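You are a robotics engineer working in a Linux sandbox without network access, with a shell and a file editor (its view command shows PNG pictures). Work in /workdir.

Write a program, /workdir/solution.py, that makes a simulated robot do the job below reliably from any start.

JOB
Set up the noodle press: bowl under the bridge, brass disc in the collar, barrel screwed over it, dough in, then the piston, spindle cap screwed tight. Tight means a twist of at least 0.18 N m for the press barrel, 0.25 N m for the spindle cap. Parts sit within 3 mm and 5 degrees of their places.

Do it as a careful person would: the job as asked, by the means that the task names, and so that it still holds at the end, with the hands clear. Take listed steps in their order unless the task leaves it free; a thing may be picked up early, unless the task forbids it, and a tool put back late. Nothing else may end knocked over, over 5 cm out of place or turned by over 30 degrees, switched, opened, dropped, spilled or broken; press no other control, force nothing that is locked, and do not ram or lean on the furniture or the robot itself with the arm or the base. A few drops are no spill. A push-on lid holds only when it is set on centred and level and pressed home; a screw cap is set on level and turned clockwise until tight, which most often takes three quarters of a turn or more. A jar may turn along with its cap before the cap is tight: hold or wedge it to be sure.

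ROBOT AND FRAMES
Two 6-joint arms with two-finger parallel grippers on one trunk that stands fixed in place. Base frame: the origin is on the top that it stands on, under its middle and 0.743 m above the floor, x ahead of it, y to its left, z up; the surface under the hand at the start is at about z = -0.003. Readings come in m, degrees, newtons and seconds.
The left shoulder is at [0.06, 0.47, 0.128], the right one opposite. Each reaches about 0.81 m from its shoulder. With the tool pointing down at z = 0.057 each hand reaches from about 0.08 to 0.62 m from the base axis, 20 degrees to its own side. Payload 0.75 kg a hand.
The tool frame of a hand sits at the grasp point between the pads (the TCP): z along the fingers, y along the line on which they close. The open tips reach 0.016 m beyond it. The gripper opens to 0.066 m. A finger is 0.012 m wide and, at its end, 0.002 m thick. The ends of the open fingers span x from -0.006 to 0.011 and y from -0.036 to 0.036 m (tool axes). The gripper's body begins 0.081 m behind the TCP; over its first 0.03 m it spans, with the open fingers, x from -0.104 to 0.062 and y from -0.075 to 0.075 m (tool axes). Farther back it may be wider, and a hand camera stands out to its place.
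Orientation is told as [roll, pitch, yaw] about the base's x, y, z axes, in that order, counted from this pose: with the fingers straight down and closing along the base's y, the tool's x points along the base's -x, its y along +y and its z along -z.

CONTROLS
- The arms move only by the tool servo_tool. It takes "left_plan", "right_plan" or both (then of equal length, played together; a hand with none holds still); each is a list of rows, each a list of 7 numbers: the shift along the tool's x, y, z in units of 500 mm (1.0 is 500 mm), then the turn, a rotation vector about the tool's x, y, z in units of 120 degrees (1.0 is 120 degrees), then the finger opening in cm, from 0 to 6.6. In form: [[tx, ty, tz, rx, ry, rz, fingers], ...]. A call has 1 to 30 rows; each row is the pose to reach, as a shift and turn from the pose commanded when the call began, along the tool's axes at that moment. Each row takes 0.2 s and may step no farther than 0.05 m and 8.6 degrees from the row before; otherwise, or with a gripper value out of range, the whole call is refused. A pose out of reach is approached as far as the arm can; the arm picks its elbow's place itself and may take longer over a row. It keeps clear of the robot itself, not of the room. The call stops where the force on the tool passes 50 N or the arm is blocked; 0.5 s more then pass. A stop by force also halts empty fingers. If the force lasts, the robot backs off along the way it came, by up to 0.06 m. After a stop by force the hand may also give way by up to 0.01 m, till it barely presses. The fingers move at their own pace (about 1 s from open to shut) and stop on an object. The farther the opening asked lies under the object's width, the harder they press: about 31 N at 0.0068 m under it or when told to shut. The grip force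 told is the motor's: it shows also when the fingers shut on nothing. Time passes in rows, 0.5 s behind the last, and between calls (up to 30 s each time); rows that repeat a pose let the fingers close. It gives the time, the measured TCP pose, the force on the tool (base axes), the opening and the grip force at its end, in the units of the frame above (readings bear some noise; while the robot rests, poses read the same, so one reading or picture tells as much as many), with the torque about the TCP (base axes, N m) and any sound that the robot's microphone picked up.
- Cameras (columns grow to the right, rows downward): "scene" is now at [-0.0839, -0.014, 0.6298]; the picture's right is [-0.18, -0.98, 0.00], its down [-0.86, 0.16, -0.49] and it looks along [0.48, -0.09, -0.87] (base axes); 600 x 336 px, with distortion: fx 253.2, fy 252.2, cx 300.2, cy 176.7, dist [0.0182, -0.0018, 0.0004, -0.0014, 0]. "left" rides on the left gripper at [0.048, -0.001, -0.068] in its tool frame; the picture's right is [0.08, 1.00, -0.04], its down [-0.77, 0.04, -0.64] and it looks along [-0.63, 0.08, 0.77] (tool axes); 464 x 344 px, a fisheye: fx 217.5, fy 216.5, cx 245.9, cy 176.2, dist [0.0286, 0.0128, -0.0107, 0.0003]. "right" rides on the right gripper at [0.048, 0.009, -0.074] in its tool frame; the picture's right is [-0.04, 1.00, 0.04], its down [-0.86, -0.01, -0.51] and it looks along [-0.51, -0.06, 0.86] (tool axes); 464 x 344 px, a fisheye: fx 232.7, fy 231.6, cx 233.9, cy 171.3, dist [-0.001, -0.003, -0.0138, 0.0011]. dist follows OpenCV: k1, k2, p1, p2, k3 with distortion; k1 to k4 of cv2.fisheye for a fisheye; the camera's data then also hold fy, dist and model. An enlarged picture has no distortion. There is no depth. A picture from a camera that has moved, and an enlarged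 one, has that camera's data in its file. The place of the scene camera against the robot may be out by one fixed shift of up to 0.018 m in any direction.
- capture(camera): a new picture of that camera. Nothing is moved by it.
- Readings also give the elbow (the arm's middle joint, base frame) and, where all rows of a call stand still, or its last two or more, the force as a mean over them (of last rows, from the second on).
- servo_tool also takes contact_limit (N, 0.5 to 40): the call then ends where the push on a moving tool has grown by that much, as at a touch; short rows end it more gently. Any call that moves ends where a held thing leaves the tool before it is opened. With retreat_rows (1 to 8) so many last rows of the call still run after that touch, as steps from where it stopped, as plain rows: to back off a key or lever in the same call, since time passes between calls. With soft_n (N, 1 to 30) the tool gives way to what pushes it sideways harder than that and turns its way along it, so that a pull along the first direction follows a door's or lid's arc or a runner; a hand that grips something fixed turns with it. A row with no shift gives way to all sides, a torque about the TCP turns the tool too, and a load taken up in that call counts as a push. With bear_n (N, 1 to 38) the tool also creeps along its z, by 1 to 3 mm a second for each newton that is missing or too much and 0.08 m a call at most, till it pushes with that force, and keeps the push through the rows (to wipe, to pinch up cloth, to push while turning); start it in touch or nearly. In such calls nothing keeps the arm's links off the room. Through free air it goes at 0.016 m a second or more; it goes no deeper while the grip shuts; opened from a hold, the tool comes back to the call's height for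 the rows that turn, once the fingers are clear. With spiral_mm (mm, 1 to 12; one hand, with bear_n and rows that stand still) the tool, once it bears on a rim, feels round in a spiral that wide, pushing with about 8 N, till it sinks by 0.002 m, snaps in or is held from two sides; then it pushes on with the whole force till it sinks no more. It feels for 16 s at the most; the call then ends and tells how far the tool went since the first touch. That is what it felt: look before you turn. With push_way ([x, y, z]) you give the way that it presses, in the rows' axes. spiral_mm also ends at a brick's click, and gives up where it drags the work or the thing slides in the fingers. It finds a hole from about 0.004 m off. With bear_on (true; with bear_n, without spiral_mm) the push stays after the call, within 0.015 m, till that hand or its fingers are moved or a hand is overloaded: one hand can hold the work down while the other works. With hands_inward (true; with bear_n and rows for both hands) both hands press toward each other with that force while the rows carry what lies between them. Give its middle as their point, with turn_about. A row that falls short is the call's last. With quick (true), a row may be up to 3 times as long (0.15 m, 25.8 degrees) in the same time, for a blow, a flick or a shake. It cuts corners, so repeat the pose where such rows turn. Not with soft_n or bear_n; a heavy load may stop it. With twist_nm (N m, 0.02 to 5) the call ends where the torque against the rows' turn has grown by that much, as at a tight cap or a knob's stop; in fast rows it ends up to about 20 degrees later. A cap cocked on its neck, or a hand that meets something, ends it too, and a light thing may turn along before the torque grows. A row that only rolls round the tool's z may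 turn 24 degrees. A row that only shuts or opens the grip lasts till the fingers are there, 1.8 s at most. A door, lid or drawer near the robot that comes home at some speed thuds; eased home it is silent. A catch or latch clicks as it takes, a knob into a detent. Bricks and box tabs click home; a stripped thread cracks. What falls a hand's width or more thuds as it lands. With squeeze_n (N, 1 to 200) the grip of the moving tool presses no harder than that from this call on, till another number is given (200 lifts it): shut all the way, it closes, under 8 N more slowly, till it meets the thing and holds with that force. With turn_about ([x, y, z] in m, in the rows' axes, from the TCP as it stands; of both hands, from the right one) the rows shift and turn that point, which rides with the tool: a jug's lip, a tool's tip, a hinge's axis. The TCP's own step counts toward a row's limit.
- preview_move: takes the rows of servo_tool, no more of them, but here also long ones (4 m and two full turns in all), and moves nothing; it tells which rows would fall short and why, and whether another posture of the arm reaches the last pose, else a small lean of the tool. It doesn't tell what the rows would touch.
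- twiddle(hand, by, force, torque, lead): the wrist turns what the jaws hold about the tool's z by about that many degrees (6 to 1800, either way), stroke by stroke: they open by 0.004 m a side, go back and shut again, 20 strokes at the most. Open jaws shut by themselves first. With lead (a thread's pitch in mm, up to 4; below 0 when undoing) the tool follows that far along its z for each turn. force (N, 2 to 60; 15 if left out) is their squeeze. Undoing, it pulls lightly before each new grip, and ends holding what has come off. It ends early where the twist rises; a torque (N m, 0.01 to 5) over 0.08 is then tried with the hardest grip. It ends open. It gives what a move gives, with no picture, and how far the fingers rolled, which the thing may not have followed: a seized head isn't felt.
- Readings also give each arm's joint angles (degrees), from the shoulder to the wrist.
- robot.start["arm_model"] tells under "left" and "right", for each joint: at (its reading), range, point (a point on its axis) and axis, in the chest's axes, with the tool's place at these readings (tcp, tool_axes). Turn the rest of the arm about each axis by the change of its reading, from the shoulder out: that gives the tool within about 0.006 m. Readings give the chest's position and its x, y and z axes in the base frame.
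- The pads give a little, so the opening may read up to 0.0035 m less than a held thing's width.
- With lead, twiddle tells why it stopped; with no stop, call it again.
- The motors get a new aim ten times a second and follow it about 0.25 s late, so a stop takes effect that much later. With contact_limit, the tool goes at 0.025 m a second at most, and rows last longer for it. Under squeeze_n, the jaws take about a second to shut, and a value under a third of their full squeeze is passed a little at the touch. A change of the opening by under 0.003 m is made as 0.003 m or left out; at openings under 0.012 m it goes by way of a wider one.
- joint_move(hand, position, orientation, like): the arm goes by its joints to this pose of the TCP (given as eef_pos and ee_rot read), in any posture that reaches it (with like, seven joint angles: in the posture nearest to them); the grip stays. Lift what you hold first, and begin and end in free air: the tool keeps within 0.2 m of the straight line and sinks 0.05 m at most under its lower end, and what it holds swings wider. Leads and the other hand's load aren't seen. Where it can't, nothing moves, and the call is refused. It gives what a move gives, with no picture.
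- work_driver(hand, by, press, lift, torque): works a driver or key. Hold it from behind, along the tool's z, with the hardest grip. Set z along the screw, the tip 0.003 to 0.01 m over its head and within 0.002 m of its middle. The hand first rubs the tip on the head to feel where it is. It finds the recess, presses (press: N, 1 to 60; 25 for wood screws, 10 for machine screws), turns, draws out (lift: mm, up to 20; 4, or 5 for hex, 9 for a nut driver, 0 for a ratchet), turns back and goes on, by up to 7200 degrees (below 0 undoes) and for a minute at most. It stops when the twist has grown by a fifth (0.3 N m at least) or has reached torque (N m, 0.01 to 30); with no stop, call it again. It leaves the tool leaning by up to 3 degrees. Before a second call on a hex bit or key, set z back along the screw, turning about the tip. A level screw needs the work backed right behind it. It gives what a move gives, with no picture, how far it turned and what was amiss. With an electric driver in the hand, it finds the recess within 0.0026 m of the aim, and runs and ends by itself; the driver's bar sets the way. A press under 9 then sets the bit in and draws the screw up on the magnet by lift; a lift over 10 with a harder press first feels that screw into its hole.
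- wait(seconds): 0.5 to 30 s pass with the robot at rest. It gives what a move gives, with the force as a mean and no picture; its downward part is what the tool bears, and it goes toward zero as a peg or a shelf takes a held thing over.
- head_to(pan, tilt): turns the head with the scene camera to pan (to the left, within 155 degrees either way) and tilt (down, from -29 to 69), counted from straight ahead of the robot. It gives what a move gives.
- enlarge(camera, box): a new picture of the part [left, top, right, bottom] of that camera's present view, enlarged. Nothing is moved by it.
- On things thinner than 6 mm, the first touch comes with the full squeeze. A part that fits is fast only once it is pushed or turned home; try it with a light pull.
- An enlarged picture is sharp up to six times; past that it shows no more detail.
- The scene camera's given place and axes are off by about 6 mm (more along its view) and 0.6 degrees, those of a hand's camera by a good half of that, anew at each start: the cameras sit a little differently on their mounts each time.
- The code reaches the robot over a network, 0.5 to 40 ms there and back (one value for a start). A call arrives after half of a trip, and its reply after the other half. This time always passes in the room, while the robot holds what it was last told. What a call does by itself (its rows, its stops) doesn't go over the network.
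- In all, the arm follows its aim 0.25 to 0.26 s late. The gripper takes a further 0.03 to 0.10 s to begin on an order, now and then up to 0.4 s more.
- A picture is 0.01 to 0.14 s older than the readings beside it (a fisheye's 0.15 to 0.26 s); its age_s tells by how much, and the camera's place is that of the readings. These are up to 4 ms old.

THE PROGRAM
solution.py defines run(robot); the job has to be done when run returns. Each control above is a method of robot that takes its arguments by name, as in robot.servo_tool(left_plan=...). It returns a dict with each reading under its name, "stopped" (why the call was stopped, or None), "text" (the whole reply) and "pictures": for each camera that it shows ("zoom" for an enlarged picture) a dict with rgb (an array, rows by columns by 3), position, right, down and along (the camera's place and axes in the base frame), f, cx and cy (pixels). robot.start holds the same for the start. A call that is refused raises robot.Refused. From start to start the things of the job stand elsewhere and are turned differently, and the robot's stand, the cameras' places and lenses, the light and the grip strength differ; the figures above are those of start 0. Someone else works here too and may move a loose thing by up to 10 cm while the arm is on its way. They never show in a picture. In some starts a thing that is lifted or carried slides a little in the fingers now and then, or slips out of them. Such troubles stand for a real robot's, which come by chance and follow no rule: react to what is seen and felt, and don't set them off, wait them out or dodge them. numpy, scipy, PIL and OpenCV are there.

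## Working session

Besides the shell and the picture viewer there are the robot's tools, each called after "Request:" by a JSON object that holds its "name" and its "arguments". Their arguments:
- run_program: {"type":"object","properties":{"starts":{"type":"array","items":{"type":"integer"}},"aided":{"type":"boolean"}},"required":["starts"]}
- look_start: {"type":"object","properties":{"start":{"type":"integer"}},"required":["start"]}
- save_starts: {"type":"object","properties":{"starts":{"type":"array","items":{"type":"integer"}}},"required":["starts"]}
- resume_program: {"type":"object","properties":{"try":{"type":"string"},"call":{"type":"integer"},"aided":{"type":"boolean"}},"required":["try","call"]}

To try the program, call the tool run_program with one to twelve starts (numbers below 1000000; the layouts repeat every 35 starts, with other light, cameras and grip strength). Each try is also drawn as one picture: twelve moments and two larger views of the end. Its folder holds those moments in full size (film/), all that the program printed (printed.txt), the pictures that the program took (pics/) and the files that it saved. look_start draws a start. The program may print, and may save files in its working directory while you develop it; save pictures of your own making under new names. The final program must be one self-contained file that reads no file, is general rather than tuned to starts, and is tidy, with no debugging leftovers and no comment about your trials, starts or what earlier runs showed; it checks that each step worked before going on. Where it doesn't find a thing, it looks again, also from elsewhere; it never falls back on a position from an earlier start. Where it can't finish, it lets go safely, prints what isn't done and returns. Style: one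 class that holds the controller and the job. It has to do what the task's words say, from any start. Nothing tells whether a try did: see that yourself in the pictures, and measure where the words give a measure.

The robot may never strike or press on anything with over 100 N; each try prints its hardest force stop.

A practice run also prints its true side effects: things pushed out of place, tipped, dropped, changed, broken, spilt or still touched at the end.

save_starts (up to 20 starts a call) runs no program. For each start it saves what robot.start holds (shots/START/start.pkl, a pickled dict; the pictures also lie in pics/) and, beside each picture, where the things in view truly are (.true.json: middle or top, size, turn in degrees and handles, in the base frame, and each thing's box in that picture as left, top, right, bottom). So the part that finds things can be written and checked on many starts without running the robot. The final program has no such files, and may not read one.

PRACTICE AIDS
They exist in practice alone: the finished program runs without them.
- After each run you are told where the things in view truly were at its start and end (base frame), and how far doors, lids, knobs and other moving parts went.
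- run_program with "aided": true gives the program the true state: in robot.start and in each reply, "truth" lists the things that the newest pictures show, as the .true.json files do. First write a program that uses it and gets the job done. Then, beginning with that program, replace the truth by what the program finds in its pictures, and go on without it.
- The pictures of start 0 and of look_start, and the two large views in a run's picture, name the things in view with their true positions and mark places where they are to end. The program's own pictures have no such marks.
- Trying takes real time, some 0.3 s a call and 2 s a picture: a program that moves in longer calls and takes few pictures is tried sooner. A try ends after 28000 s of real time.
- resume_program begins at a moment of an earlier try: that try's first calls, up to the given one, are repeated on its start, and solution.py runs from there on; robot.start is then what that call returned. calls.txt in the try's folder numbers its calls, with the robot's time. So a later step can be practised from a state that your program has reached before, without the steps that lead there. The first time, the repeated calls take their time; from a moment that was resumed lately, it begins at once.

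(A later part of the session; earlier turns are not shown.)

Request:
{"name": "run_program", "arguments": {"starts": [231,232,233,234,235,237,238,239,240,241,242,243]}}

```text
start 231: the program ran to its end; ended at 1144 s after 826 calls; force stops 0; side effects: none; picture: runs/053_start231/film.png
truly, at the start (base frame, m): noodle press stand middle [0.172, -0.023, 0.047], turned -31.0 degrees; blue-rimmed bowl middle [0.144, -0.219, 0.024], turned 57.0 degrees; press bridge middle [0.412, -0.274, 0.011], turned -75.0 degrees; brass noodle disc middle [0.449, -0.006, 0.01], turned -52.0 degrees; rice dough roll middle [0.181, 0.238, 0.023], turned 80.0 degrees; green piston middle [0.31, 0.187, 0.014], turned -107.0 degrees; press barrel middle [0.306, 0.314, 0.024], turned 160.0 degrees; spindle cap middle [0.082, 0.211, 0.016], turned 28.0 degrees; blue board middle [0.292, -0.04, -0.002], turned 95.0 degrees; slotted steel disc middle [0.38, 0.047, 0.01], turned 95.0 degrees
truly, at the end (base frame, m): noodle press stand middle [0.173, -0.025, 0.047], turned -31.0 degrees; blue-rimmed bowl middle [0.173, -0.025, 0.037], turned 132.0 degrees; press bridge middle [0.172, -0.025, 0.076], turned -31.0 degrees; brass noodle disc middle [0.172, -0.024, 0.086], turned -39.0 degrees; rice dough roll middle [0.17, -0.026, 0.114], turned 60.0 degrees; green piston middle [0.172, -0.024, 0.145], turned -142.0 degrees; press barrel middle [0.172, -0.025, 0.121], turned -96.0 degrees; spindle cap middle [0.172, -0.025, 0.204], turned -117.0 degrees; red gift box left inner wall middle [0.37, 0.742, -0.005], turned to -0.0 degrees (shut 90.0, open 0.0); red gift box left wall top middle [0.37, 0.774, -0.005], turned to -0.0 degrees (shut 90.0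, open 0.0); red gift box left outer wall middle [0.37, 0.807, -0.005], turned to -0.0 degrees (shut 90.0, open 0.0)
truly, parts that move: red gift box left inner wall turns from 90 (shut) to 0 (open) degrees: -0 at the start, -0 to -0 on the way, -0 at the end; red gift box left wall top turns from 90 (shut) to 0 (open) degrees: -0 at the start, -0 to -0 on the way, -0 at the end; red gift box left outer wall turns from 90 (shut) to 0 (open) degrees: -0 at the start, -0 to -0 on the way, -0 at the end
The noodle press is set up.

start 232: the program ran to its end; ended at 1120 s after 795 calls; force stops 0; side effects: none; picture: runs/053_start232/film.png
truly, at the start (base frame, m): noodle press stand middle [0.163, 0.074, 0.05], turned -74.0 degrees; blue-rimmed bowl middle [0.169, -0.159, 0.026], turned 8.0 degrees; press bridge middle [0.383, -0.201, 0.014], turned -72.0 degrees; brass noodle disc middle [0.475, -0.209, 0.012], turned 46.0 degrees; rice dough roll middle [0.3, -0.204, 0.026], turned -88.0 degrees; green piston middle [0.392, 0.26, 0.016], turned 147.0 degrees; press barrel middle [0.288, 0.125, 0.031], turned -156.0 degrees; spindle cap middle [0.265, 0.272, 0.024], turned -84.0 degrees; slotted steel disc middle [0.38, 0.038, 0.012], turned 97.0 degrees; blue board middle [0.293, -0.055, 0.0], turned 97.0 degrees
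truly, at the end (base frame, m): noodle press stand middle [0.162, 0.074, 0.05], turned -75.0 degrees; blue-rimmed bowl middle [0.164, 0.074, 0.04], turned -21.0 degrees; press bridge middle [0.162, 0.073, 0.081], turned -75.0 degrees; brass noodle disc middle [0.162, 0.074, 0.091], turned 102.0 degrees; rice dough roll middle [0.16, 0.073, 0.119], turned -42.0 degrees; green piston middle [0.162, 0.073, 0.152], turned 110.0 degrees; press barrel middle [0.162, 0.073, 0.127], turned 86.0 degrees; spindle cap middle [0.162, 0.073, 0.212], turned 93.0 degrees; red gift box left inner wall middle [0.283, 0.73, -0.003], turned to -0.0 degrees (shut 90.0, open 0.0); red gift box left wall top middle [0.28, 0.762, -0.003], turned to -0.0 degrees (shut 90.0, open 0.0); red gift box left outer wall middle [0.277, 0.795, -0.003], turned to -0.0 degrees (shut 90.0, open 0.0); red gift box left front ear middle [0.353, 0.814, -0.003], turned to -0.0 degrees (shut 90.0, open 0.0)
truly, parts that move: red gift box left inner wall turns from 90 (shut) to 0 (open) degrees: -0 at the start, -0 to -0 on the way, -0 at the end; red gift box left wall top turns from 90 (shut) to 0 (open) degrees: -0 at the start, -0 to -0 on the way, -0 at the end; red gift box left outer wall turns from 90 (shut) to 0 (open) degrees: -0 at the start, -0 to -0 on the way, -0 at the end; red gift box left front ear turns from 90 (shut) to 0 (open) degrees: -0 at the start, -0 to -0 on the way, -0 at the end
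Setback: stopped in row 6 (left hand): the held thing left the tool; the commanded pose is now the measured one
Setback: the piston is not where it was
The noodle press is set up.

start 233: the program ran to its end; ended at 1111 s after 823 calls; force stops 0; side effects: none; picture: runs/053_start233/film.png
truly, at the start (base frame, m): noodle press stand middle [0.2, 0.088, 0.048], turned -165.0 degrees; blue-rimmed bowl middle [0.223, -0.154, 0.024], turned -57.0 degrees; press bridge middle [0.382, -0.088, 0.011], turned 98.0 degrees; brass noodle disc middle [0.428, 0.348, 0.009], turned -142.0 degrees; rice dough roll middle [0.448, 0.19, 0.024], turned -79.0 degrees; green piston middle [0.315, 0.193, 0.014], turned 104.0 degrees; press barrel middle [0.267, 0.297, 0.029], turned -35.0 degrees; spindle cap middle [0.32, 0.431, 0.016], turned 180.0 degrees; blue board middle [0.279, 0.049, -0.003], turned 81.0 degrees; slotted steel disc middle [0.388, 0.113, 0.009], turned 81.0 degrees
truly, at the end (base frame, m): noodle press stand middle [0.2, 0.088, 0.048], turned -165.0 degrees; blue-rimmed bowl middle [0.2, 0.087, 0.038], turned -85.0 degrees; press bridge middle [0.2, 0.088, 0.08], turned 14.0 degrees; brass noodle disc middle [0.2, 0.087, 0.09], turned 173.0 degrees; rice dough roll middle [0.202, 0.086, 0.12], turned -118.0 degrees; green piston middle [0.2, 0.088, 0.153], turned 80.0 degrees; press barrel middle [0.2, 0.088, 0.128], turned -93.0 degrees; spindle cap middle [0.2, 0.088, 0.215], turned 6.0 degrees; slotted steel disc middle [0.388, 0.112, 0.009], turned 81.0 degrees
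truly, parts that move: red gift box left lid wing turns from 90 (shut) to 0 (open) degrees: 0 at the start, 0 to 0 on the way, 0 at the end; red gift box left inner wall turns from 90 (shut) to 0 (open) degrees: -0 at the start, -0 to -0 on the way, -0 at the end; red gift box left back ear turns from 90 (shut) to 0 (open) degrees: 0 at the start, 0 to 0 on the way, 0 at the end; red gift box left wall top turns from 90 (shut) to 0 (open) degrees: -0 at the start, -0 to -0 on the way, -0 at the end; red gift box left outer wall turns from 90 (shut) to 0 (open) degrees: -0 at the start, -0 to -0 on the way, -0 at the end; red gift box tuck flap turns from 90 (shut) to 0 (open) degrees: -0 at the start, -0 to -0 on the way, -0 at the end
Setback: the bowl is not where it was
The noodle press is set up.

start 234: the program ran to its end; ended at 1441 s after 1020 calls; force stops 0; side effects: none; picture: runs/053_start234/film.png
truly, at the start (base frame, m): noodle press stand middle [0.278, -0.078, 0.051], turned -11.0 degrees; blue-rimmed bowl middle [0.253, -0.352, 0.027], turned 2.0 degrees; press bridge middle [0.44, -0.171, 0.014], turned -94.0 degrees; brass noodle disc middle [0.2, 0.061, 0.013], turned 14.0 degrees; rice dough roll middle [0.491, -0.022, 0.027], turned 152.0 degrees; green piston middle [0.424, 0.309, 0.007], turned 166.0 degrees; press barrel middle [0.324, 0.349, 0.023], turned 109.0 degrees; spindle cap middle [0.197, 0.268, 0.02], turned -97.0 degrees; blue board middle [0.354, -0.06, 0.001], turned 89.0 degrees; slotted steel disc middle [0.453, 0.02, 0.013], turned 89.0 degrees
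truly, at the end (base frame, m): noodle press stand middle [0.279, -0.079, 0.051], turned -11.0 degrees; blue-rimmed bowl middle [0.28, -0.08, 0.04], turned 46.0 degrees; press bridge middle [0.278, -0.079, 0.081], turned -12.0 degrees; brass noodle disc middle [0.279, -0.079, 0.091], turned 3.0 degrees; green piston middle [0.278, -0.078, 0.152], turned 147.0 degrees; press barrel middle [0.278, -0.079, 0.127], turned -81.0 degrees; spindle cap middle [0.278, -0.079, 0.212], turned -9.0 degrees; red gift box left inner wall middle [0.414, 0.66, -0.003], turned to -0.0 degrees (shut 90.0, open 0.0); red gift box left wall top middle [0.414, 0.692, -0.003], turned to -0.0 degrees (shut 90.0, open 0.0); red gift box left back ear middle [0.337, 0.736, -0.003], turned to 0.0 degrees (shut 90.0, open 0.0); red gift box left outer wall middle [0.414, 0.724, -0.003], turned to -0.0 degrees (shut 90.0, open 0.0); red gift box left lid wing middle [0.259, 0.744, -0.003], turned to 0.0 degrees (shut 90.0, open 0.0); red gift box left front ear middle [0.491, 0.736, -0.003], turned to -0.0 degrees (shut 90.0, open 0.0)
truly, parts that move: red gift box left inner wall turns from 90 (shut) to 0 (open) degrees: -0 at the start, -0 to -0 on the way, -0 at the end; red gift box left wall top turns from 90 (shut) to 0 (open) degrees: -0 at the start, -0 to -0 on the way, -0 at the end; red gift box left outer wall turns from 90 (shut) to 0 (open) degrees: -0 at the start, -0 to -0 on the way, -0 at the end; red gift box left back ear turns from 90 (shut) to 0 (open) degrees: 0 at the start, 0 to 0 on the way, 0 at the end; red gift box left lid wing turns from 90 (shut) to 0 (open) degrees: 0 at the start, 0 to 0 on the way, 0 at the end; red gift box left front ear turns from 90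 (shut) to 0 (open) degrees: -0 at the start, -0 to -0 on the way, -0 at the end
Setback: stopped in row 7 (right hand): the held thing left the tool; the commanded pose is now the measured one
Setback: stopped in row 7 (right hand): the held thing left the tool; the commanded pose is now the measured one
Setback: the cap does not go in
Setback: stopped in row 5 (left hand): the held thing left the tool; the commanded pose is now the measured one
The noodle press is set up.

start 235: the program ran to its end; ended at 1180 s after 842 calls; force stops 0; side effects: none; picture: runs/053_start235/film.png
truly, at the start (base frame, m): noodle press stand middle [0.211, -0.012, 0.045], turned 148.0 degrees; blue-rimmed bowl middle [0.165, -0.303, 0.022], turned -52.0 degrees; press bridge middle [0.406, -0.163, 0.009], turned 102.0 degrees; brass noodle disc middle [0.46, 0.203, 0.007], turned 105.0 degrees; rice dough roll middle [0.302, 0.094, 0.021], turned -156.0 degrees; green piston middle [0.466, 0.002, 0.012], turned 158.0 degrees; press barrel middle [0.161, 0.199, 0.026], turned 154.0 degrees; spindle cap middle [0.205, 0.311, 0.019], turned 109.0 degrees; blue board middle [0.297, 0.005, -0.005], turned 88.0 degrees; slotted steel disc middle [0.4, 0.084, 0.007], turned 88.0 degrees
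truly, at the end (base frame, m): noodle press stand middle [0.211, -0.012, 0.045], turned 149.0 degrees; blue-rimmed bowl middle [0.211, -0.011, 0.035], turned 9.0 degrees; press bridge middle [0.21, -0.011, 0.076], turned 148.0 degrees; brass noodle disc middle [0.21, -0.011, 0.086], turned 58.0 degrees; rice dough roll middle [0.212, -0.013, 0.115], turned -179.0 degrees; green piston middle [0.211, -0.012, 0.148], turned 131.0 degrees; press barrel middle [0.21, -0.011, 0.123], turned -37.0 degrees; spindle cap middle [0.21, -0.011, 0.208], turned -33.0 degrees; red gift box left inner wall middle [0.381, 0.726, -0.008], turned to -0.0 degrees (shut 90.0, open 0.0); red gift box left wall top middle [0.382, 0.758, -0.008], turned to -0.0 degrees (shut 90.0, open 0.0); red gift box left outer wall middle [0.383, 0.791, -0.008], turned to -0.0 degrees (shut 90.0, open 0.0); slotted steel disc middle [0.4, 0.084, 0.007], turned 88.0 degrees; red gift box left back ear middle [0.306, 0.804, -0.008], turned to 0.0 degrees (shut 90.0, open 0.0)
truly, parts that move: red gift box left inner wall turns from 90 (shut) to 0 (open) degrees: -0 at the start, -0 to -0 on the way, -0 at the end; red gift box left wall top turns from 90 (shut) to 0 (open) degrees: -0 at the start, -0 to -0 on the way, -0 at the end; red gift box left outer wall turns from 90 (shut) to 0 (open) degrees: -0 at the start, -0 to -0 on the way, -0 at the end; red gift box left back ear turns from 90 (shut) to 0 (open) degrees: 0 at the start, 0 to 0 on the way, 0 at the end
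The noodle press is set up.

start 237: the program ran to its end; ended at 1090 s after 778 calls; force stops 0; side effects: none; picture: runs/053_start237/film.png
truly, at the start (base frame, m): noodle press stand middle [0.189, 0.042, 0.052], turned 84.0 degrees; blue-rimmed bowl middle [0.176, -0.198, 0.028], turned 113.0 degrees; press bridge middle [0.31, -0.167, 0.014], turned -77.0 degrees; brass noodle disc middle [0.459, -0.1, 0.013], turned -162.0 degrees; rice dough roll middle [0.446, 0.144, 0.027], turned -109.0 degrees; green piston middle [0.153, 0.31, 0.017], turned 107.0 degrees; press barrel middle [0.31, 0.272, 0.032], turned 76.0 degrees; spindle cap middle [0.464, 0.33, 0.021], turned 109.0 degrees; blue board middle [0.302, -0.003, 0.001], turned 91.0 degrees; slotted steel disc middle [0.4, 0.082, 0.013], turned 91.0 degrees
truly, at the end (base frame, m): noodle press stand middle [0.189, 0.042, 0.052], turned 84.0 degrees; blue-rimmed bowl middle [0.189, 0.043, 0.041], turned 157.0 degrees; press bridge middle [0.189, 0.042, 0.084], turned -97.0 degrees; brass noodle disc middle [0.189, 0.043, 0.094], turned -124.0 degrees; rice dough roll middle [0.191, 0.043, 0.123], turned -133.0 degrees; green piston middle [0.189, 0.042, 0.157], turned 175.0 degrees; press barrel middle [0.189, 0.042, 0.131], turned 168.0 degrees; spindle cap middle [0.189, 0.042, 0.219], turned 165.0 degrees; red gift box left inner wall middle [0.446, 0.773, -0.002], turned to -0.0 degrees (shut 90.0, open 0.0); slotted steel disc middle [0.4, 0.082, 0.013], turned 91.0 degrees
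truly, parts that move: red gift box left inner wall turns from 90 (shut) to 0 (open) degrees: -0 at the start, -0 to -0 on the way, -0 at the end
The noodle press is set up.

start 238: the program ran to its end; ended at 1189 s after 862 calls; force stops 0; side effects: none; picture: runs/053_start238/film.png
truly, at the start (base frame, m): noodle press stand middle [0.197, -0.013, 0.052], turned 19.0 degrees; blue-rimmed bowl middle [0.194, -0.272, 0.029], turned 19.0 degrees; press bridge middle [0.4, -0.267, 0.016], turned 178.0 degrees; brass noodle disc middle [0.47, -0.155, 0.015], turned -34.0 degrees; rice dough roll middle [0.187, 0.199, 0.029], turned -14.0 degrees; green piston middle [0.404, 0.217, 0.019], turned 13.0 degrees; press barrel middle [0.388, 0.31, 0.034], turned 67.0 degrees; spindle cap middle [0.301, 0.226, 0.027], turned 6.0 degrees; blue board middle [0.319, -0.008, 0.002], turned 86.0 degrees; slotted steel disc middle [0.419, 0.066, 0.015], turned 86.0 degrees
truly, at the end (base frame, m): noodle press stand middle [0.196, -0.014, 0.052], turned 19.0 degrees; blue-rimmed bowl middle [0.196, -0.014, 0.042], turned 100.0 degrees; press bridge middle [0.195, -0.014, 0.084], turned -162.0 degrees; brass noodle disc middle [0.195, -0.013, 0.094], turned 20.0 degrees; rice dough roll middle [0.194, -0.013, 0.123], turned -18.0 degrees; green piston middle [0.193, -0.014, 0.156], turned -32.0 degrees; press barrel middle [0.194, -0.014, 0.131], turned -153.0 degrees; spindle cap middle [0.192, -0.014, 0.218], turned -129.0 degrees; red gift box left inner wall middle [0.461, 0.693, -0.001], turned to -0.0 degrees (shut 90.0, open 0.0); red gift box left wall top middle [0.464, 0.725, -0.001], turned to -0.0 degrees (shut 90.0, open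 0.0); red gift box left back ear middle [0.392, 0.777, -0.001], turned to 0.0 degrees (shut 90.0, open 0.0); red gift box left outer wall middle [0.468, 0.758, -0.001], turned to -0.0 degrees (shut 90.0, open 0.0); red gift box left lid wing middle [0.315, 0.793, -0.001], turned to 0.0 degrees (shut 90.0, open 0.0)
truly, parts that move: red gift box left inner wall turns from 90 (shut) to 0 (open) degrees: -0 at the start, -0 to -0 on the way, -0 at the end; red gift box left wall top turns from 90 (shut) to 0 (open) degrees: -0 at the start, -0 to -0 on the way, -0 at the end; red gift box left back ear turns from 90 (shut) to 0 (open) degrees: 0 at the start, 0 to 0 on the way, 0 at the end; red gift box left outer wall turns from 90 (shut) to 0 (open) degrees: -0 at the start, -0 to -0 on the way, -0 at the end; red gift box left lid wing turns from 90 (shut) to 0 (open) degrees: 0 at the start, 0 to 0 on the way, 0 at the end
The noodle press is set up.

start 239: the program ran to its end; ended at 1131 s after 820 calls; force stops 0; side effects: none; picture: runs/053_start239/film.png
truly, at the start (base frame, m): noodle press stand middle [0.236, -0.028, 0.053], turned -162.0 degrees; blue-rimmed bowl middle [0.26, -0.285, 0.029], turned -132.0 degrees; press bridge middle [0.426, -0.21, 0.016], turned 173.0 degrees; brass noodle disc middle [0.491, -0.114, 0.014], turned 57.0 degrees; rice dough roll middle [0.279, 0.314, 0.019], turned -138.0 degrees; green piston middle [0.117, 0.156, 0.019], turned -131.0 degrees; press barrel middle [0.358, 0.157, 0.034], turned -6.0 degrees; spindle cap middle [0.258, 0.22, 0.027], turned -145.0 degrees; blue board middle [0.317, -0.061, 0.002], turned 102.0 degrees; slotted steel disc middle [0.397, 0.037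, 0.014], turned 102.0 degrees
truly, at the end (base frame, m): noodle press stand middle [0.235, -0.029, 0.053], turned -162.0 degrees; blue-rimmed bowl middle [0.236, -0.029, 0.043], turned -129.0 degrees; press bridge middle [0.235, -0.029, 0.085], turned -163.0 degrees; brass noodle disc middle [0.235, -0.029, 0.096], turned 73.0 degrees; rice dough roll middle [0.233, -0.03, 0.125], turned -173.0 degrees; green piston middle [0.234, -0.029, 0.158], turned -129.0 degrees; press barrel middle [0.235, -0.029, 0.133], turned -63.0 degrees; spindle cap middle [0.235, -0.029, 0.22], turned 14.0 degrees; red gift box left inner wall middle [0.356, 0.707, -0.001], turned to -0.0 degrees (shut 90.0, open 0.0); red gift box left wall top middle [0.354, 0.739, -0.001], turned to -0.0 degrees (shut 90.0, open 0.0); red gift box left outer wall middle [0.352, 0.772, -0.001], turned to -0.0 degrees (shut 90.0, open 0.0); red gift box left back ear middle [0.274, 0.778, -0.001], turned to 0.0 degrees (shut 90.0, open 0.0); red gift box left front ear middle [0.428, 0.789, -0.001], turned to -0.0 degrees (shut 90.0, open 0.0); red gift box left lid wing middle [0.195, 0.78, -0.001], turned to 0.0 degrees (shut 90.0, open 0.0)
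truly, parts that move: red gift box left inner wall turns from 90 (shut) to 0 (open) degrees: -0 at the start, -0 to -0 on the way, -0 at the end; red gift box left wall top turns from 90 (shut) to 0 (open) degrees: -0 at the start, -0 to -0 on the way, -0 at the end; red gift box left outer wall turns from 90 (shut) to 0 (open) degrees: -0 at the start, -0 to -0 on the way, -0 at the end; red gift box left back ear turns from 90 (shut) to 0 (open) degrees: 0 at the start, 0 to 0 on the way, 0 at the end; red gift box left front ear turns from 90 (shut) to 0 (open) degrees: -0 at the start, -0 to -0 on the way, -0 at the end; red gift box left lid wing turns from 90 (shut) to 0 (open) degrees: 0 at the start, 0 to 0 on the way, 0 at the end
The noodle press is set up.

start 240: the program ran to its end; ended at 1099 s after 793 calls; force stops 0; side effects: none; picture: runs/053_start240/film.png
truly, at the start (base frame, m): noodle press stand middle [0.2, -0.079, 0.046], turned -159.0 degrees; blue-rimmed bowl middle [0.279, -0.377, 0.023], turned 101.0 degrees; press bridge middle [0.422, -0.179, 0.011], turned 52.0 degrees; brass noodle disc middle [0.508, -0.324, 0.009], turned 142.0 degrees; rice dough roll middle [0.311, 0.093, 0.023], turned 57.0 degrees; green piston middle [0.411, 0.192, 0.013], turned 38.0 degrees; press barrel middle [0.127, 0.139, 0.025], turned -114.0 degrees; spindle cap middle [0.267, 0.302, 0.014], turned -149.0 degrees; blue board middle [0.331, -0.101, -0.003], turned 94.0 degrees; slotted steel disc middle [0.419, -0.01, 0.009], turned 94.0 degrees
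truly, at the end (base frame, m): noodle press stand middle [0.2, -0.082, 0.046], turned -160.0 degrees; blue-rimmed bowl middle [0.201, -0.081, 0.036], turned 91.0 degrees; press bridge middle [0.198, -0.081, 0.077], turned 20.0 degrees; brass noodle disc middle [0.198, -0.082, 0.087], turned -168.0 degrees; rice dough roll middle [0.197, -0.08, 0.115], turned 76.0 degrees; green piston middle [0.196, -0.081, 0.148], turned -1.0 degrees; press barrel middle [0.197, -0.081, 0.123], turned -79.0 degrees; spindle cap middle [0.196, -0.081, 0.208], turned -93.0 degrees; red gift box left inner wall middle [0.392, 0.677, -0.006], turned to -0.0 degrees (shut 90.0, open 0.0); red gift box left wall top middle [0.391, 0.709, -0.006], turned to -0.0 degrees (shut 90.0, open 0.0); red gift box left outer wall middle [0.391, 0.741, -0.006], turned to -0.0 degrees (shut 90.0, open 0.0); red gift box left back ear middle [0.314, 0.753, -0.006], turned to 0.0 degrees (shut 90.0, open 0.0); red gift box left lid wing middle [0.236, 0.76, -0.006], turned to 0.0 degrees (shut 90.0, open 0.0); red gift box left front ear middle [0.468, 0.754, -0.006], turned to -0.0 degrees (shut 90.0, open 0.0); blue board middle [0.331, -0.102, -0.003], turned 94.0 degrees
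truly, parts that move: red gift box left inner wall turns from 90 (shut) to 0 (open) degrees: -0 at the start, -0 to -0 on the way, -0 at the end; red gift box left wall top turns from 90 (shut) to 0 (open) degrees: -0 at the start, -0 to -0 on the way, -0 at the end; red gift box left outer wall turns from 90 (shut) to 0 (open) degrees: -0 at the start, -0 to -0 on the way, -0 at the end; red gift box left back ear turns from 90 (shut) to 0 (open) degrees: 0 at the start, 0 to 0 on the way, 0 at the end; red gift box left lid wing turns from 90 (shut) to 0 (open) degrees: 0 at the start, 0 to 0 on the way, 0 at the end; red gift box left front ear turns from 90 (shut) to 0 (open) degrees: -0 at the start, -0 to -0 on the way, -0 at the end
The noodle press is set up.

start 241: the program ran to its end; ended at 1345 s after 978 calls; force stops 0; side effects: none; picture: runs/053_start241/film.png
truly, at the start (base frame, m): noodle press stand middle [0.241, 0.05, 0.055], turned -106.0 degrees; blue-rimmed bowl middle [0.218, -0.3, 0.031], turned 161.0 degrees; press bridge middle [0.387, -0.228, 0.018], turned -49.0 degrees; brass noodle disc middle [0.373, 0.012, 0.017], turned 73.0 degrees; rice dough roll middle [0.528, -0.027, 0.019], turned 85.0 degrees; green piston middle [0.438, 0.272, 0.021], turned -126.0 degrees; press barrel middle [0.325, 0.204, 0.036], turned 70.0 degrees; spindle cap middle [0.334, 0.336, 0.026], turned 113.0 degrees; blue board middle [0.315, -0.005, 0.005], turned 89.0 degrees; slotted steel disc middle [0.411, 0.076, 0.017], turned 89.0 degrees
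truly, at the end (base frame, m): noodle press stand middle [0.242, 0.052, 0.055], turned -106.0 degrees; blue-rimmed bowl middle [0.242, 0.054, 0.045], turned -125.0 degrees; press bridge middle [0.242, 0.053, 0.086], turned -107.0 degrees; brass noodle disc middle [0.242, 0.053, 0.096], turned 70.0 degrees; green piston middle [0.242, 0.052, 0.157], turned -169.0 degrees; press barrel middle [0.242, 0.053, 0.132], turned 104.0 degrees; spindle cap middle [0.242, 0.053, 0.217], turned 64.0 degrees; red gift box left inner wall middle [0.395, 0.76, 0.001], turned to -0.0 degrees (shut 90.0, open 0.0); red gift box left wall top middle [0.395, 0.792, 0.001], turned to -0.0 degrees (shut 90.0, open 0.0); slotted steel disc middle [0.412, 0.077, 0.017], turned 89.0 degrees
truly, parts that move: red gift box left inner wall turns from 90 (shut) to 0 (open) degrees: -0 at the start, -0 to -0 on the way, -0 at the end; red gift box left wall top turns from 90 (shut) to 0 (open) degrees: -0 at the start, -0 to -0 on the way, -0 at the end
Setback: the bowl does not go in
Setback: the bridge is not where it was
Setback: stopped in row 5 (right hand): the held thing left the tool; the commanded pose is now the measured one
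Setback: stopped in row 2 (left hand): the held thing left the tool; the commanded pose is now the measured one
The noodle press is set up.

start 242: the program ran to its end; ended at 1162 s after 833 calls; force stops 0; side effects: none; picture: runs/053_start242/film.png
truly, at the start (base frame, m): noodle press stand middle [0.236, 0.04, 0.048], turned 4.0 degrees; blue-rimmed bowl middle [0.128, -0.167, 0.018], turned -40.0 degrees; press bridge middle [0.398, -0.216, 0.01], turned 173.0 degrees; brass noodle disc middle [0.426, 0.283, 0.008], turned -113.0 degrees; rice dough roll middle [0.339, 0.261, 0.023], turned -81.0 degrees; green piston middle [0.391, -0.033, 0.013], turned -84.0 degrees; press barrel middle [0.253, 0.37, 0.024], turned 167.0 degrees; spindle cap middle [0.33, 0.183, 0.021], turned -119.0 degrees; blue board middle [0.316, 0.009, -0.004], turned 91.0 degrees; slotted steel disc middle [0.408, 0.093, 0.008], turned 91.0 degrees
truly, at the end (base frame, m): noodle press stand middle [0.236, 0.04, 0.048], turned 4.0 degrees; blue-rimmed bowl middle [0.236, 0.04, 0.037], turned -35.0 degrees; press bridge middle [0.237, 0.04, 0.08], turned -177.0 degrees; brass noodle disc middle [0.237, 0.041, 0.09], turned -156.0 degrees; rice dough roll middle [0.234, 0.04, 0.12], turned -127.0 degrees; green piston middle [0.237, 0.041, 0.153], turned -83.0 degrees; press barrel middle [0.237, 0.04, 0.128], turned -2.0 degrees; spindle cap middle [0.237, 0.04, 0.216], turned -78.0 degrees; red gift box left inner wall middle [0.395, 0.761, -0.007], turned to -0.0 degrees (shut 90.0, open 0.0); red gift box left wall top middle [0.394, 0.792, -0.007], turned to -0.0 degrees (shut 90.0, open 0.0); slotted steel disc middle [0.408, 0.093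, 0.008], turned 91.0 degrees
truly, parts that move: red gift box left inner wall turns from 90 (shut) to 0 (open) degrees: -0 at the start, -0 to -0 on the way, -0 at the end; red gift box left wall top turns from 90 (shut) to 0 (open) degrees: -0 at the start, -0 to -0 on the way, -0 at the end; red gift box left back ear turns from 90 (shut) to 0 (open) degrees: 0 at the start, 0 to 0 on the way, 0 at the end; red gift box left outer wall turns from 90 (shut) to 0 (open) degrees: -0 at the start, -0 to -0 on the way, -0 at the end; red gift box left lid wing turns from 90 (shut) to 0 (open) degrees: 0 at the start, 0 to 0 on the way, 0 at the end
The noodle press is set up.

start 243: the program ran to its end; ended at 1093 s after 774 calls; force stops 0; side effects: none; picture: runs/053_start243/film.png
truly, at the start (base frame, m): noodle press stand middle [0.295, -0.023, 0.047], turned 89.0 degrees; blue-rimmed bowl middle [0.217, -0.285, 0.023], turned -164.0 degrees; press bridge middle [0.401, -0.269, 0.01], turned 90.0 degrees; brass noodle disc middle [0.16, -0.147, 0.008], turned 46.0 degrees; rice dough roll middle [0.248, 0.272, 0.022], turned 69.0 degrees; green piston middle [0.334, 0.3, 0.013], turned 170.0 degrees; press barrel middle [0.39, 0.151, 0.028], turned -116.0 degrees; spindle cap middle [0.178, 0.059, 0.016], turned 111.0 degrees; slotted steel disc middle [0.441, 0.037, 0.008], turned 84.0 degrees; blue board middle [0.334, -0.037, -0.004], turned 84.0 degrees
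truly, at the end (base frame, m): noodle press stand middle [0.295, -0.023, 0.047], turned 89.0 degrees; blue-rimmed bowl middle [0.294, -0.024, 0.036], turned -123.0 degrees; press bridge middle [0.295, -0.023, 0.078], turned 88.0 degrees; brass noodle disc middle [0.296, -0.023, 0.088], turned 27.0 degrees; rice dough roll middle [0.293, -0.024, 0.117], turned 46.0 degrees; green piston middle [0.296, -0.024, 0.15], turned 129.0 degrees; press barrel middle [0.295, -0.023, 0.125], turned -3.0 degrees; spindle cap middle [0.295, -0.023, 0.211], turned 80.0 degrees; red gift box left inner wall middle [0.416, 0.67, -0.007], turned to -0.0 degrees (shut 90.0, open 0.0); red gift box left wall top middle [0.416, 0.702, -0.007], turned to -0.0 degrees (shut 90.0, open 0.0); red gift box left back ear middle [0.339, 0.746, -0.007], turned to 0.0 degrees (shut 90.0, open 0.0); red gift box left outer wall middle [0.416, 0.735, -0.007], turned to -0.0 degrees (shut 90.0, open 0.0); red gift box left lid wing middle [0.26, 0.753, -0.007], turned to 0.0 degrees (shut 90.0, open 0.0); red gift box left front ear middle [0.493, 0.747, -0.007], turned to -0.0 degrees (shut 90.0, open 0.0)
truly, parts that move: red gift box left inner wall turns from 90 (shut) to 0 (open) degrees: -0 at the start, -0 to -0 on the way, -0 at the end; red gift box left wall top turns from 90 (shut) to 0 (open) degrees: -0 at the start, -0 to -0 on the way, -0 at the end; red gift box left outer wall turns from 90 (shut) to 0 (open) degrees: -0 at the start, -0 to -0 on the way, -0 at the end; red gift box left back ear turns from 90 (shut) to 0 (open) degrees: 0 at the start, 0 to 0 on the way, 0 at the end; red gift box left lid wing turns from 90 (shut) to 0 (open) degrees: 0 at the start, 0 to 0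 on the way, 0 at the end; red gift box left front ear turns from 90 (shut) to 0 (open) degrees: -0 at the start, -0 to -0 on the way, -0 at the end
Setback: the bowl is not where it was
The noodle press is set up.
```

```bash
cd /workdir && python3 - <<'E'
import numpy as np
N=None
# stand bowl bridge disc dough piston barrel cap (mm), stand yaw, bridge yaw
D={231:([173,-25,47],[173,-25,37],[172,-25,76],[172,-24,86],[170,-26,114],[172,-24,145],[172,-25,121],[172,-25,204],-31,-31),
232:([162,74,50],[164,74,40],[162,73,81],[162,74,91],[160,73,119],[162,73,152],[162,73,127],[162,73,212],-75,-75),
233:([200,88,48],[200,87,38],[200,88,80],[200,87,90],[202,86,120],[200,88,153],[200,88,128],[200,88,215],-165,14),
234:([279,-79,51],[280,-80,40],[278,-79,81],[279,-79,91],N,[278,-78,152],[278,-79,127],[278,-79,212],-11,-12),
235:([211,-12,45],[211,-11,35],[210,-11,76],[210,-11,86],[212,-13,115],[211,-12,148],[210,-11,123],[210,-11,208],149,148),
237:([189,42,52],[189,43,41],[189,42,84],[189,43,94],[191,43,123],[189,42,157],[189,42,131],[189,42,219],84,-97),
238:([196,-14,52],[196,-14,42],[195,-14,84],[195,-13,94],[194,-13,123],[193,-14,156],[194,-14,131],[192,-14,218],19,-162),
239:([235,-29,53],[236,-29,43],[235,-29,85],[235,-29,96],[233,-30,125],[234,-29,158],[235,-29,133],[235,-29,220],-162,-163),
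240:([200,-82,46],[201,-81,36],[198,-81,77],[198,-82,87],[197,-80,115],[196,-81,148],[197,-81,123],[196,-81,208],-160,20),
241:([242,52,55],[242,54,45],[242,53,86],[242,53,96],N,[242,52,157],[242,53,132],[242,53,217],-106,-107),
242:([236,40,48],[236,40,37],[237,40,80],[237,41,90],[234,40,120],[237,41,153],[237,40,128],[237,40,216],4,-177),
243:([295,-23,47],[294,-24,36],[295,-23,78],[296,-23,88],[293,-24,117],[296,-24,150],[295,-23,125],[295,-23,211],89,88)}
h=lambda a,b: None if a is None else round(float(np.hypot(a[0]-b[0],a[1]-b[1])),1)
for k,(st,bo,br,di,do,pi,ba,ca,y0,y1) in D.items():
    print(k,'bowl',h(bo,st),'bridge',h(br,st),'yaw',(y1-y0+90)%180-90,'disc',h(di,br),'barrel',h(ba,br),'dough',h(do,ba),'piston',h(pi,ba),'cap',h(ca,ba),'| lean',round(np.degrees(h(ca,br)/(ca[2]-br[2])),1),'dz',br[2]-st[2],ba[2]-br[2],pi[2]-br[2],ca[2]-ba[2])
E
cat dev/probe_end.py; for s in 238 240 242; do tail -2 runs/053_start$s/calls.txt | cut -c1-150; done
```

```text
231 bowl 0.0 bridge 1.0 yaw 0 disc 1.0 barrel 0.0 dough 2.2 piston 1.0 cap 0.0 | lean 0.0 dz 29 45 69 83
232 bowl 2.0 bridge 1.0 yaw 0 disc 1.0 barrel 0.0 dough 2.0 piston 0.0 cap 0.0 | lean 0.0 dz 31 46 71 85
233 bowl 1.0 bridge 0.0 yaw -1 disc 1.0 barrel 0.0 dough 2.8 piston 0.0 cap 0.0 | lean 0.0 dz 32 48 73 87
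234 bowl 1.4 bridge 1.0 yaw -1 disc 1.0 barrel 0.0 dough None piston 1.0 cap 0.0 | lean 0.0 dz 30 46 71 85
235 bowl 1.0 bridge 1.4 yaw -1 disc 0.0 barrel 0.0 dough 2.8 piston 1.4 cap 0.0 | lean 0.0 dz 31 47 72 85
237 bowl 1.0 bridge 0.0 yaw -1 disc 1.0 barrel 0.0 dough 2.2 piston 0.0 cap 0.0 | lean 0.0 dz 32 47 73 88
238 bowl 0.0 bridge 1.0 yaw -1 disc 1.0 barrel 1.0 dough 1.0 piston 1.0 cap 2.0 | lean 1.3 dz 32 47 72 87
239 bowl 1.0 bridge 0.0 yaw -1 disc 0.0 barrel 0.0 dough 2.2 piston 1.0 cap 0.0 | lean 0.0 dz 32 48 73 87
240 bowl 1.4 bridge 2.2 yaw 0 disc 1.0 barrel 1.0 dough 1.0 piston 1.0 cap 1.0 | lean 0.9 dz 31 46 71 85
241 bowl 2.0 bridge 1.0 yaw -1 disc 0.0 barrel 0.0 dough None piston 1.0 cap 0.0 | lean 0.0 dz 31 46 71 85
242 bowl 0.0 bridge 1.0 yaw -1 disc 1.0 barrel 0.0 dough 3.0 piston 1.0 cap 0.0 | lean 0.0 dz 32 48 73 88
243 bowl 1.4 bridge 0.0 yaw -1 disc 1.0 barrel 0.0 dough 2.2 piston 1.4 cap 0.0 | lean 0.0 dz 31 47 72 86
def run(robot):
    r = robot.capture(camera='scene')
    for t in r.get('truth', []):
        if 'gift' not in t['name']: print(t['name'], t['centre'], t.get('tilt'))
861 1185.3 s servo_tool
862 1189.5 s servo_tool
792 1094.3 s servo_tool
793 1098.7 s servo_tool
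832 1158.2 s servo_tool
833 1162.3 s servo_tool
```

View /workdir/runs/053_start234/film.png

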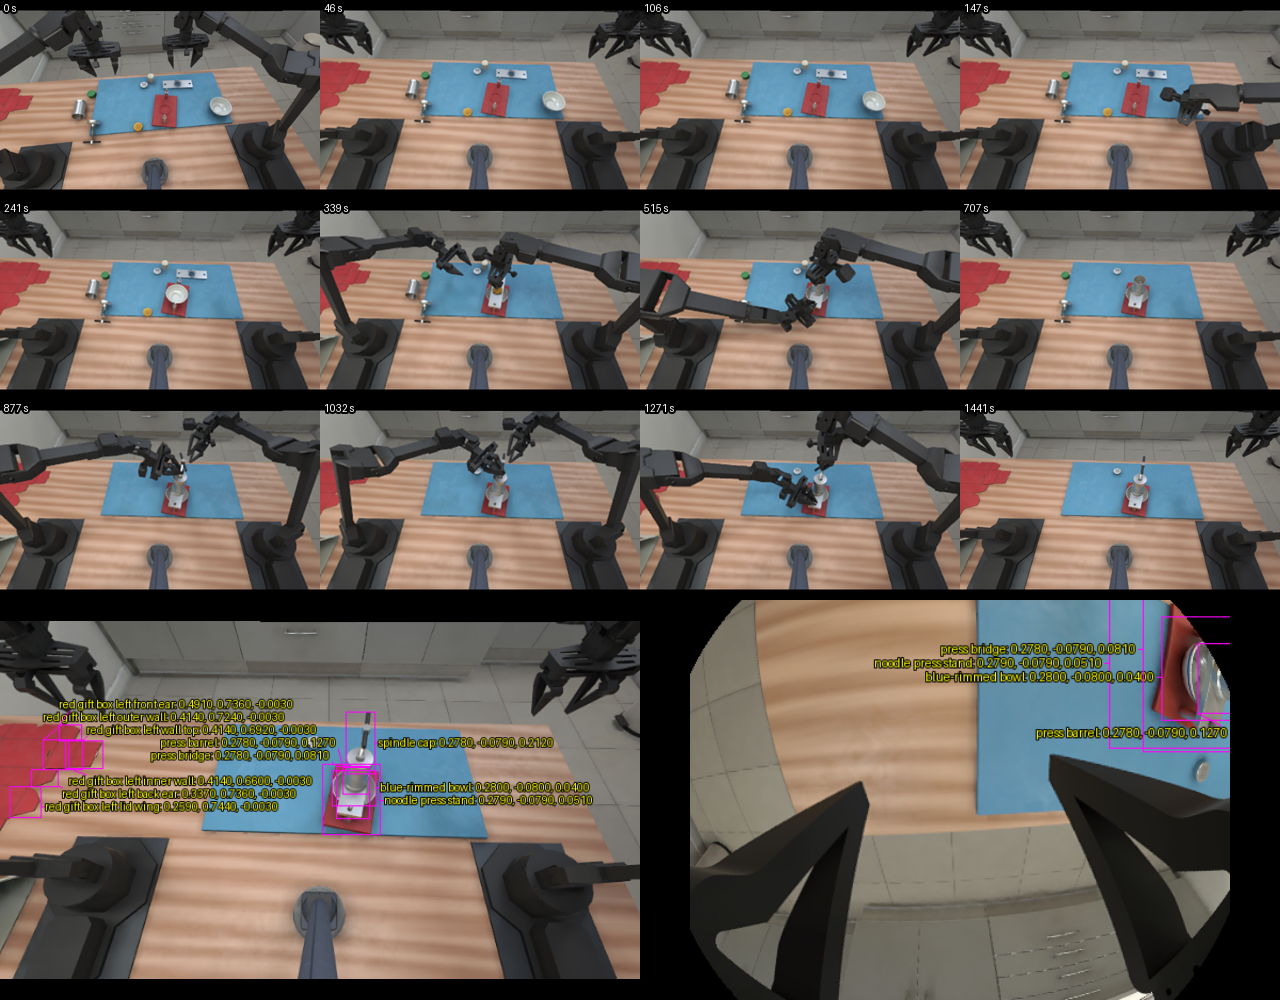

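View /workdir/runs/053_start241/film.png

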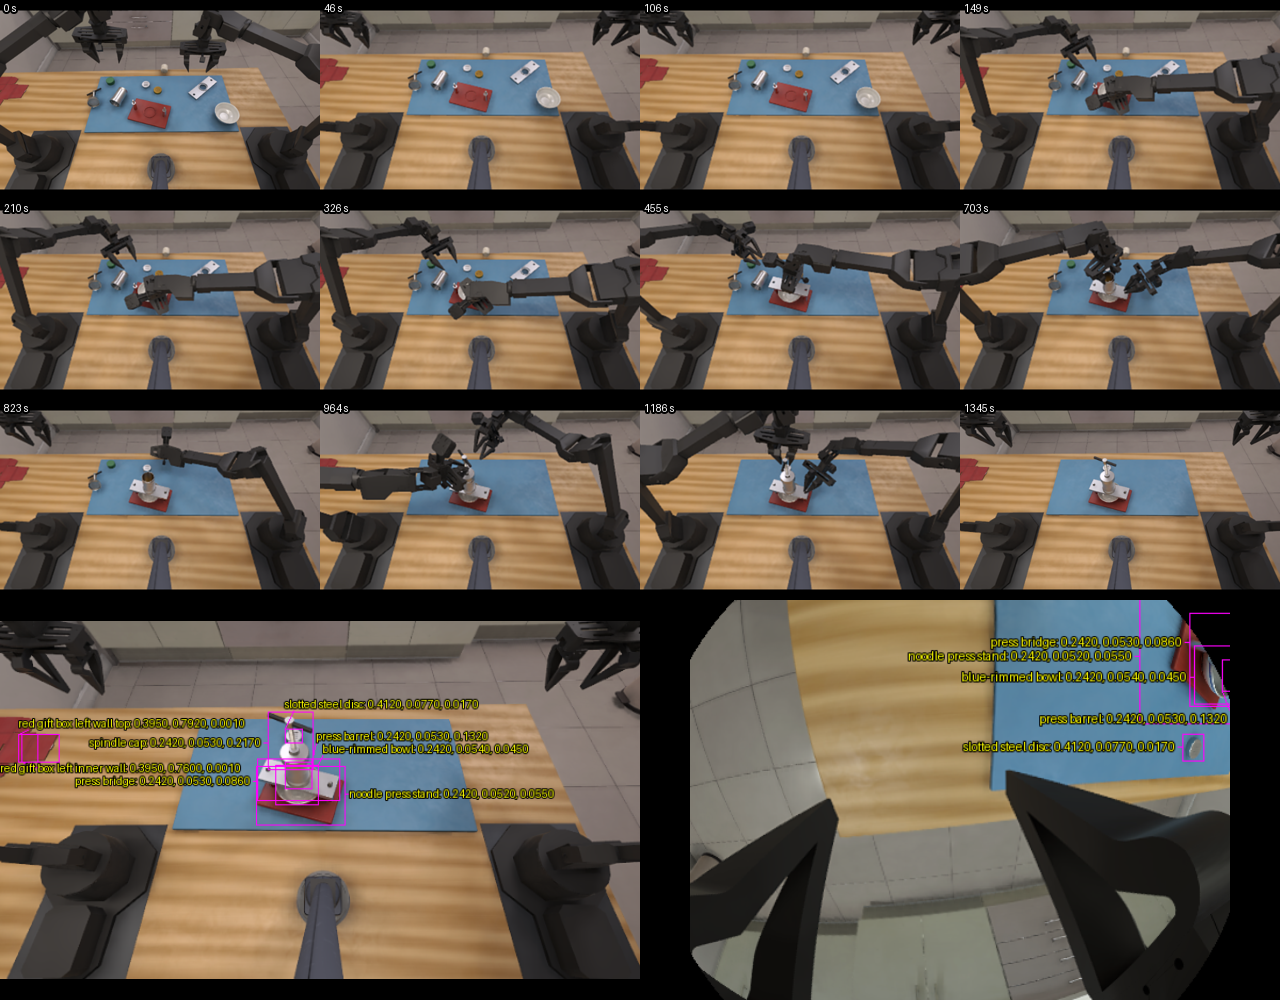

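```bash
cd /workdir && cat /tmp/sheet.py; for s in 232 234 241; do echo == $s; grep -v "s \(servo_tool\|enlarge\|capture\|head_to\)$" runs/053_start$s/calls.txt | cut -c1-160 | head; ls runs/053_start$s/pics | grep -c png; ls runs/053_start$s/film; done; ls runs/053_start234/pics | head -8; cp dev/probe_end.py solution.py
```

```text
import sys,glob,os
from PIL import Image, ImageDraw
d,a,b=sys.argv[1],int(sys.argv[2]),int(sys.argv[3])
fs=sorted([f for f in glob.glob(d+'/pics/*.png') if a<=int(os.path.basename(f).split('_')[0])<=b],key=lambda f:int(os.path.basename(f).split('_')[0]))
W=int(sys.argv[4]) if len(sys.argv)>4 else 260
n=1300//W
S=Image.new('RGB',(n*W,((len(fs)+n-1)//n)*W))
for i,f in enumerate(fs):
    im=Image.open(f).convert('RGB'); im.thumbnail((W,W)); ImageDraw.Draw(im).text((3,3),os.path.basename(f),fill=(255,255,0)); S.paste(im,((i%n)*W,(i//n)*W))
S.save('/tmp/sheet.png')
== 232
247
00_0s.png
01_46s.png
02_91s.png
03_130s.png
04_187s.png
05_269s.png
06_379s.png
07_520s.png
08_715s.png
09_843s.png
10_989s.png
11_1120s.png
== 234
325
00_0s.png
01_46s.png
02_106s.png
03_147s.png
04_241s.png
05_339s.png
06_515s.png
07_707s.png
08_877s.png
09_1032s.png
10_1271s.png
11_1441s.png
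== 241
310
00_0s.png
01_46s.png
02_106s.png
03_149s.png
04_210s.png
05_326s.png
06_455s.png
07_703s.png
08_823s.png
09_964s.png
10_1186s.png
11_1345s.png
000_left.json
000_left.png
000_right.json
000_right.png
000_scene.json
000_scene.png
002_scene.json
002_scene.png
```

Request:
{"name": "resume_program", "arguments": {"try": "053_start238", "call": 862, "aided": true}}

```text
start 238: the program ran to its end; ended at 1189 s after 1 calls; force stops 0; side effects: none; picture: runs/054_start238/film.png
truly, at the start (base frame, m): noodle press stand middle [0.197, -0.013, 0.052], turned 19.0 degrees; blue-rimmed bowl middle [0.194, -0.272, 0.029], turned 19.0 degrees; press bridge middle [0.4, -0.267, 0.016], turned 178.0 degrees; brass noodle disc middle [0.47, -0.155, 0.015], turned -34.0 degrees; rice dough roll middle [0.187, 0.199, 0.029], turned -14.0 degrees; green piston middle [0.404, 0.217, 0.019], turned 13.0 degrees; press barrel middle [0.388, 0.31, 0.034], turned 67.0 degrees; spindle cap middle [0.301, 0.226, 0.027], turned 6.0 degrees; blue board middle [0.319, -0.008, 0.002], turned 86.0 degrees; slotted steel disc middle [0.419, 0.066, 0.015], turned 86.0 degrees
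truly, at the end (base frame, m): noodle press stand middle [0.196, -0.014, 0.052], turned 19.0 degrees; blue-rimmed bowl middle [0.196, -0.014, 0.042], turned 100.0 degrees; press bridge middle [0.195, -0.014, 0.084], turned -162.0 degrees; brass noodle disc middle [0.195, -0.013, 0.094], turned 20.0 degrees; rice dough roll middle [0.194, -0.013, 0.123], turned -18.0 degrees; green piston middle [0.193, -0.014, 0.156], turned -32.0 degrees; press barrel middle [0.194, -0.014, 0.131], turned -153.0 degrees; spindle cap middle [0.192, -0.014, 0.218], turned -129.0 degrees; red gift box left inner wall middle [0.461, 0.693, -0.001], turned to -0.0 degrees (shut 90.0, open 0.0); red gift box left wall top middle [0.464, 0.725, -0.001], turned to -0.0 degrees (shut 90.0, open 0.0); red gift box left back ear middle [0.392, 0.777, -0.001], turned to 0.0 degrees (shut 90.0, open 0.0); red gift box left outer wall middle [0.468, 0.758, -0.001], turned to -0.0 degrees (shut 90.0, open 0.0); red gift box left lid wing middle [0.315, 0.793, -0.001], turned to 0.0 degrees (shut 90.0, open 0.0)
truly, parts that move: red gift box left inner wall turns from 90 (shut) to 0 (open) degrees: -0 at the start, -0 to -0 on the way, -0 at the end; red gift box left wall top turns from 90 (shut) to 0 (open) degrees: -0 at the start, -0 to -0 on the way, -0 at the end; red gift box left back ear turns from 90 (shut) to 0 (open) degrees: 0 at the start, 0 to 0 on the way, 0 at the end; red gift box left outer wall turns from 90 (shut) to 0 (open) degrees: -0 at the start, -0 to -0 on the way, -0 at the end; red gift box left lid wing turns from 90 (shut) to 0 (open) degrees: 0 at the start, 0 to 0 on the way, 0 at the end
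noodle press stand [0.196, -0.014, 0.052] 1
blue-rimmed bowl [0.196, -0.014, 0.042] 1
press bridge [0.195, -0.014, 0.084] 1
brass noodle disc [0.195, -0.013, 0.094] 1
rice dough roll [0.194, -0.013, 0.123] 1
green piston [0.193, -0.014, 0.156] 1
press barrel [0.194, -0.014, 0.131] 1
spindle cap [0.192, -0.014, 0.218] 1
```

Request:
{"name": "resume_program", "arguments": {"try": "053_start240", "call": 793, "aided": true}}

```text
start 240: the program ran to its end; ended at 1099 s after 1 calls; force stops 0; side effects: none; picture: runs/055_start240/film.png
truly, at the start (base frame, m): noodle press stand middle [0.2, -0.079, 0.046], turned -159.0 degrees; blue-rimmed bowl middle [0.279, -0.377, 0.023], turned 101.0 degrees; press bridge middle [0.422, -0.179, 0.011], turned 52.0 degrees; brass noodle disc middle [0.508, -0.324, 0.009], turned 142.0 degrees; rice dough roll middle [0.311, 0.093, 0.023], turned 57.0 degrees; green piston middle [0.411, 0.192, 0.013], turned 38.0 degrees; press barrel middle [0.127, 0.139, 0.025], turned -114.0 degrees; spindle cap middle [0.267, 0.302, 0.014], turned -149.0 degrees; blue board middle [0.331, -0.101, -0.003], turned 94.0 degrees; slotted steel disc middle [0.419, -0.01, 0.009], turned 94.0 degrees
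truly, at the end (base frame, m): noodle press stand middle [0.2, -0.082, 0.046], turned -160.0 degrees; blue-rimmed bowl middle [0.201, -0.081, 0.036], turned 91.0 degrees; press bridge middle [0.198, -0.081, 0.077], turned 20.0 degrees; brass noodle disc middle [0.198, -0.082, 0.087], turned -168.0 degrees; rice dough roll middle [0.197, -0.08, 0.115], turned 76.0 degrees; green piston middle [0.196, -0.081, 0.148], turned -1.0 degrees; press barrel middle [0.197, -0.081, 0.123], turned -79.0 degrees; spindle cap middle [0.196, -0.081, 0.208], turned -93.0 degrees; red gift box left inner wall middle [0.392, 0.677, -0.006], turned to -0.0 degrees (shut 90.0, open 0.0); red gift box left wall top middle [0.391, 0.709, -0.006], turned to -0.0 degrees (shut 90.0, open 0.0); red gift box left outer wall middle [0.391, 0.741, -0.006], turned to -0.0 degrees (shut 90.0, open 0.0); red gift box left back ear middle [0.314, 0.753, -0.006], turned to 0.0 degrees (shut 90.0, open 0.0); red gift box left lid wing middle [0.236, 0.76, -0.006], turned to 0.0 degrees (shut 90.0, open 0.0); red gift box left front ear middle [0.468, 0.754, -0.006], turned to -0.0 degrees (shut 90.0, open 0.0); blue board middle [0.331, -0.102, -0.003], turned 94.0 degrees
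truly, parts that move: red gift box left inner wall turns from 90 (shut) to 0 (open) degrees: -0 at the start, -0 to -0 on the way, -0 at the end; red gift box left wall top turns from 90 (shut) to 0 (open) degrees: -0 at the start, -0 to -0 on the way, -0 at the end; red gift box left outer wall turns from 90 (shut) to 0 (open) degrees: -0 at the start, -0 to -0 on the way, -0 at the end; red gift box left back ear turns from 90 (shut) to 0 (open) degrees: 0 at the start, 0 to 0 on the way, 0 at the end; red gift box left front ear turns from 90 (shut) to 0 (open) degrees: -0 at the start, -0 to -0 on the way, -0 at the end; red gift box left lid wing turns from 90 (shut) to 0 (open) degrees: 0 at the start, 0 to 0 on the way, 0 at the end
noodle press stand [0.2, -0.082, 0.046] 1
blue-rimmed bowl [0.201, -0.081, 0.036] 1
press bridge [0.198, -0.081, 0.077] 1
brass noodle disc [0.198, -0.082, 0.087] 1
rice dough roll [0.197, -0.08, 0.115] 1
green piston [0.196, -0.081, 0.148] 1
press barrel [0.197, -0.081, 0.123] 1
spindle cap [0.196, -0.081, 0.208] 1
blue board [0.331, -0.102, -0.003] 0
```

```bash
cd /workdir && cp dev/final_c.py solution.py && md5sum solution.py
```

```text
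0d079164fb7e3a3da6f6ec23a3aea71e  solution.py
```

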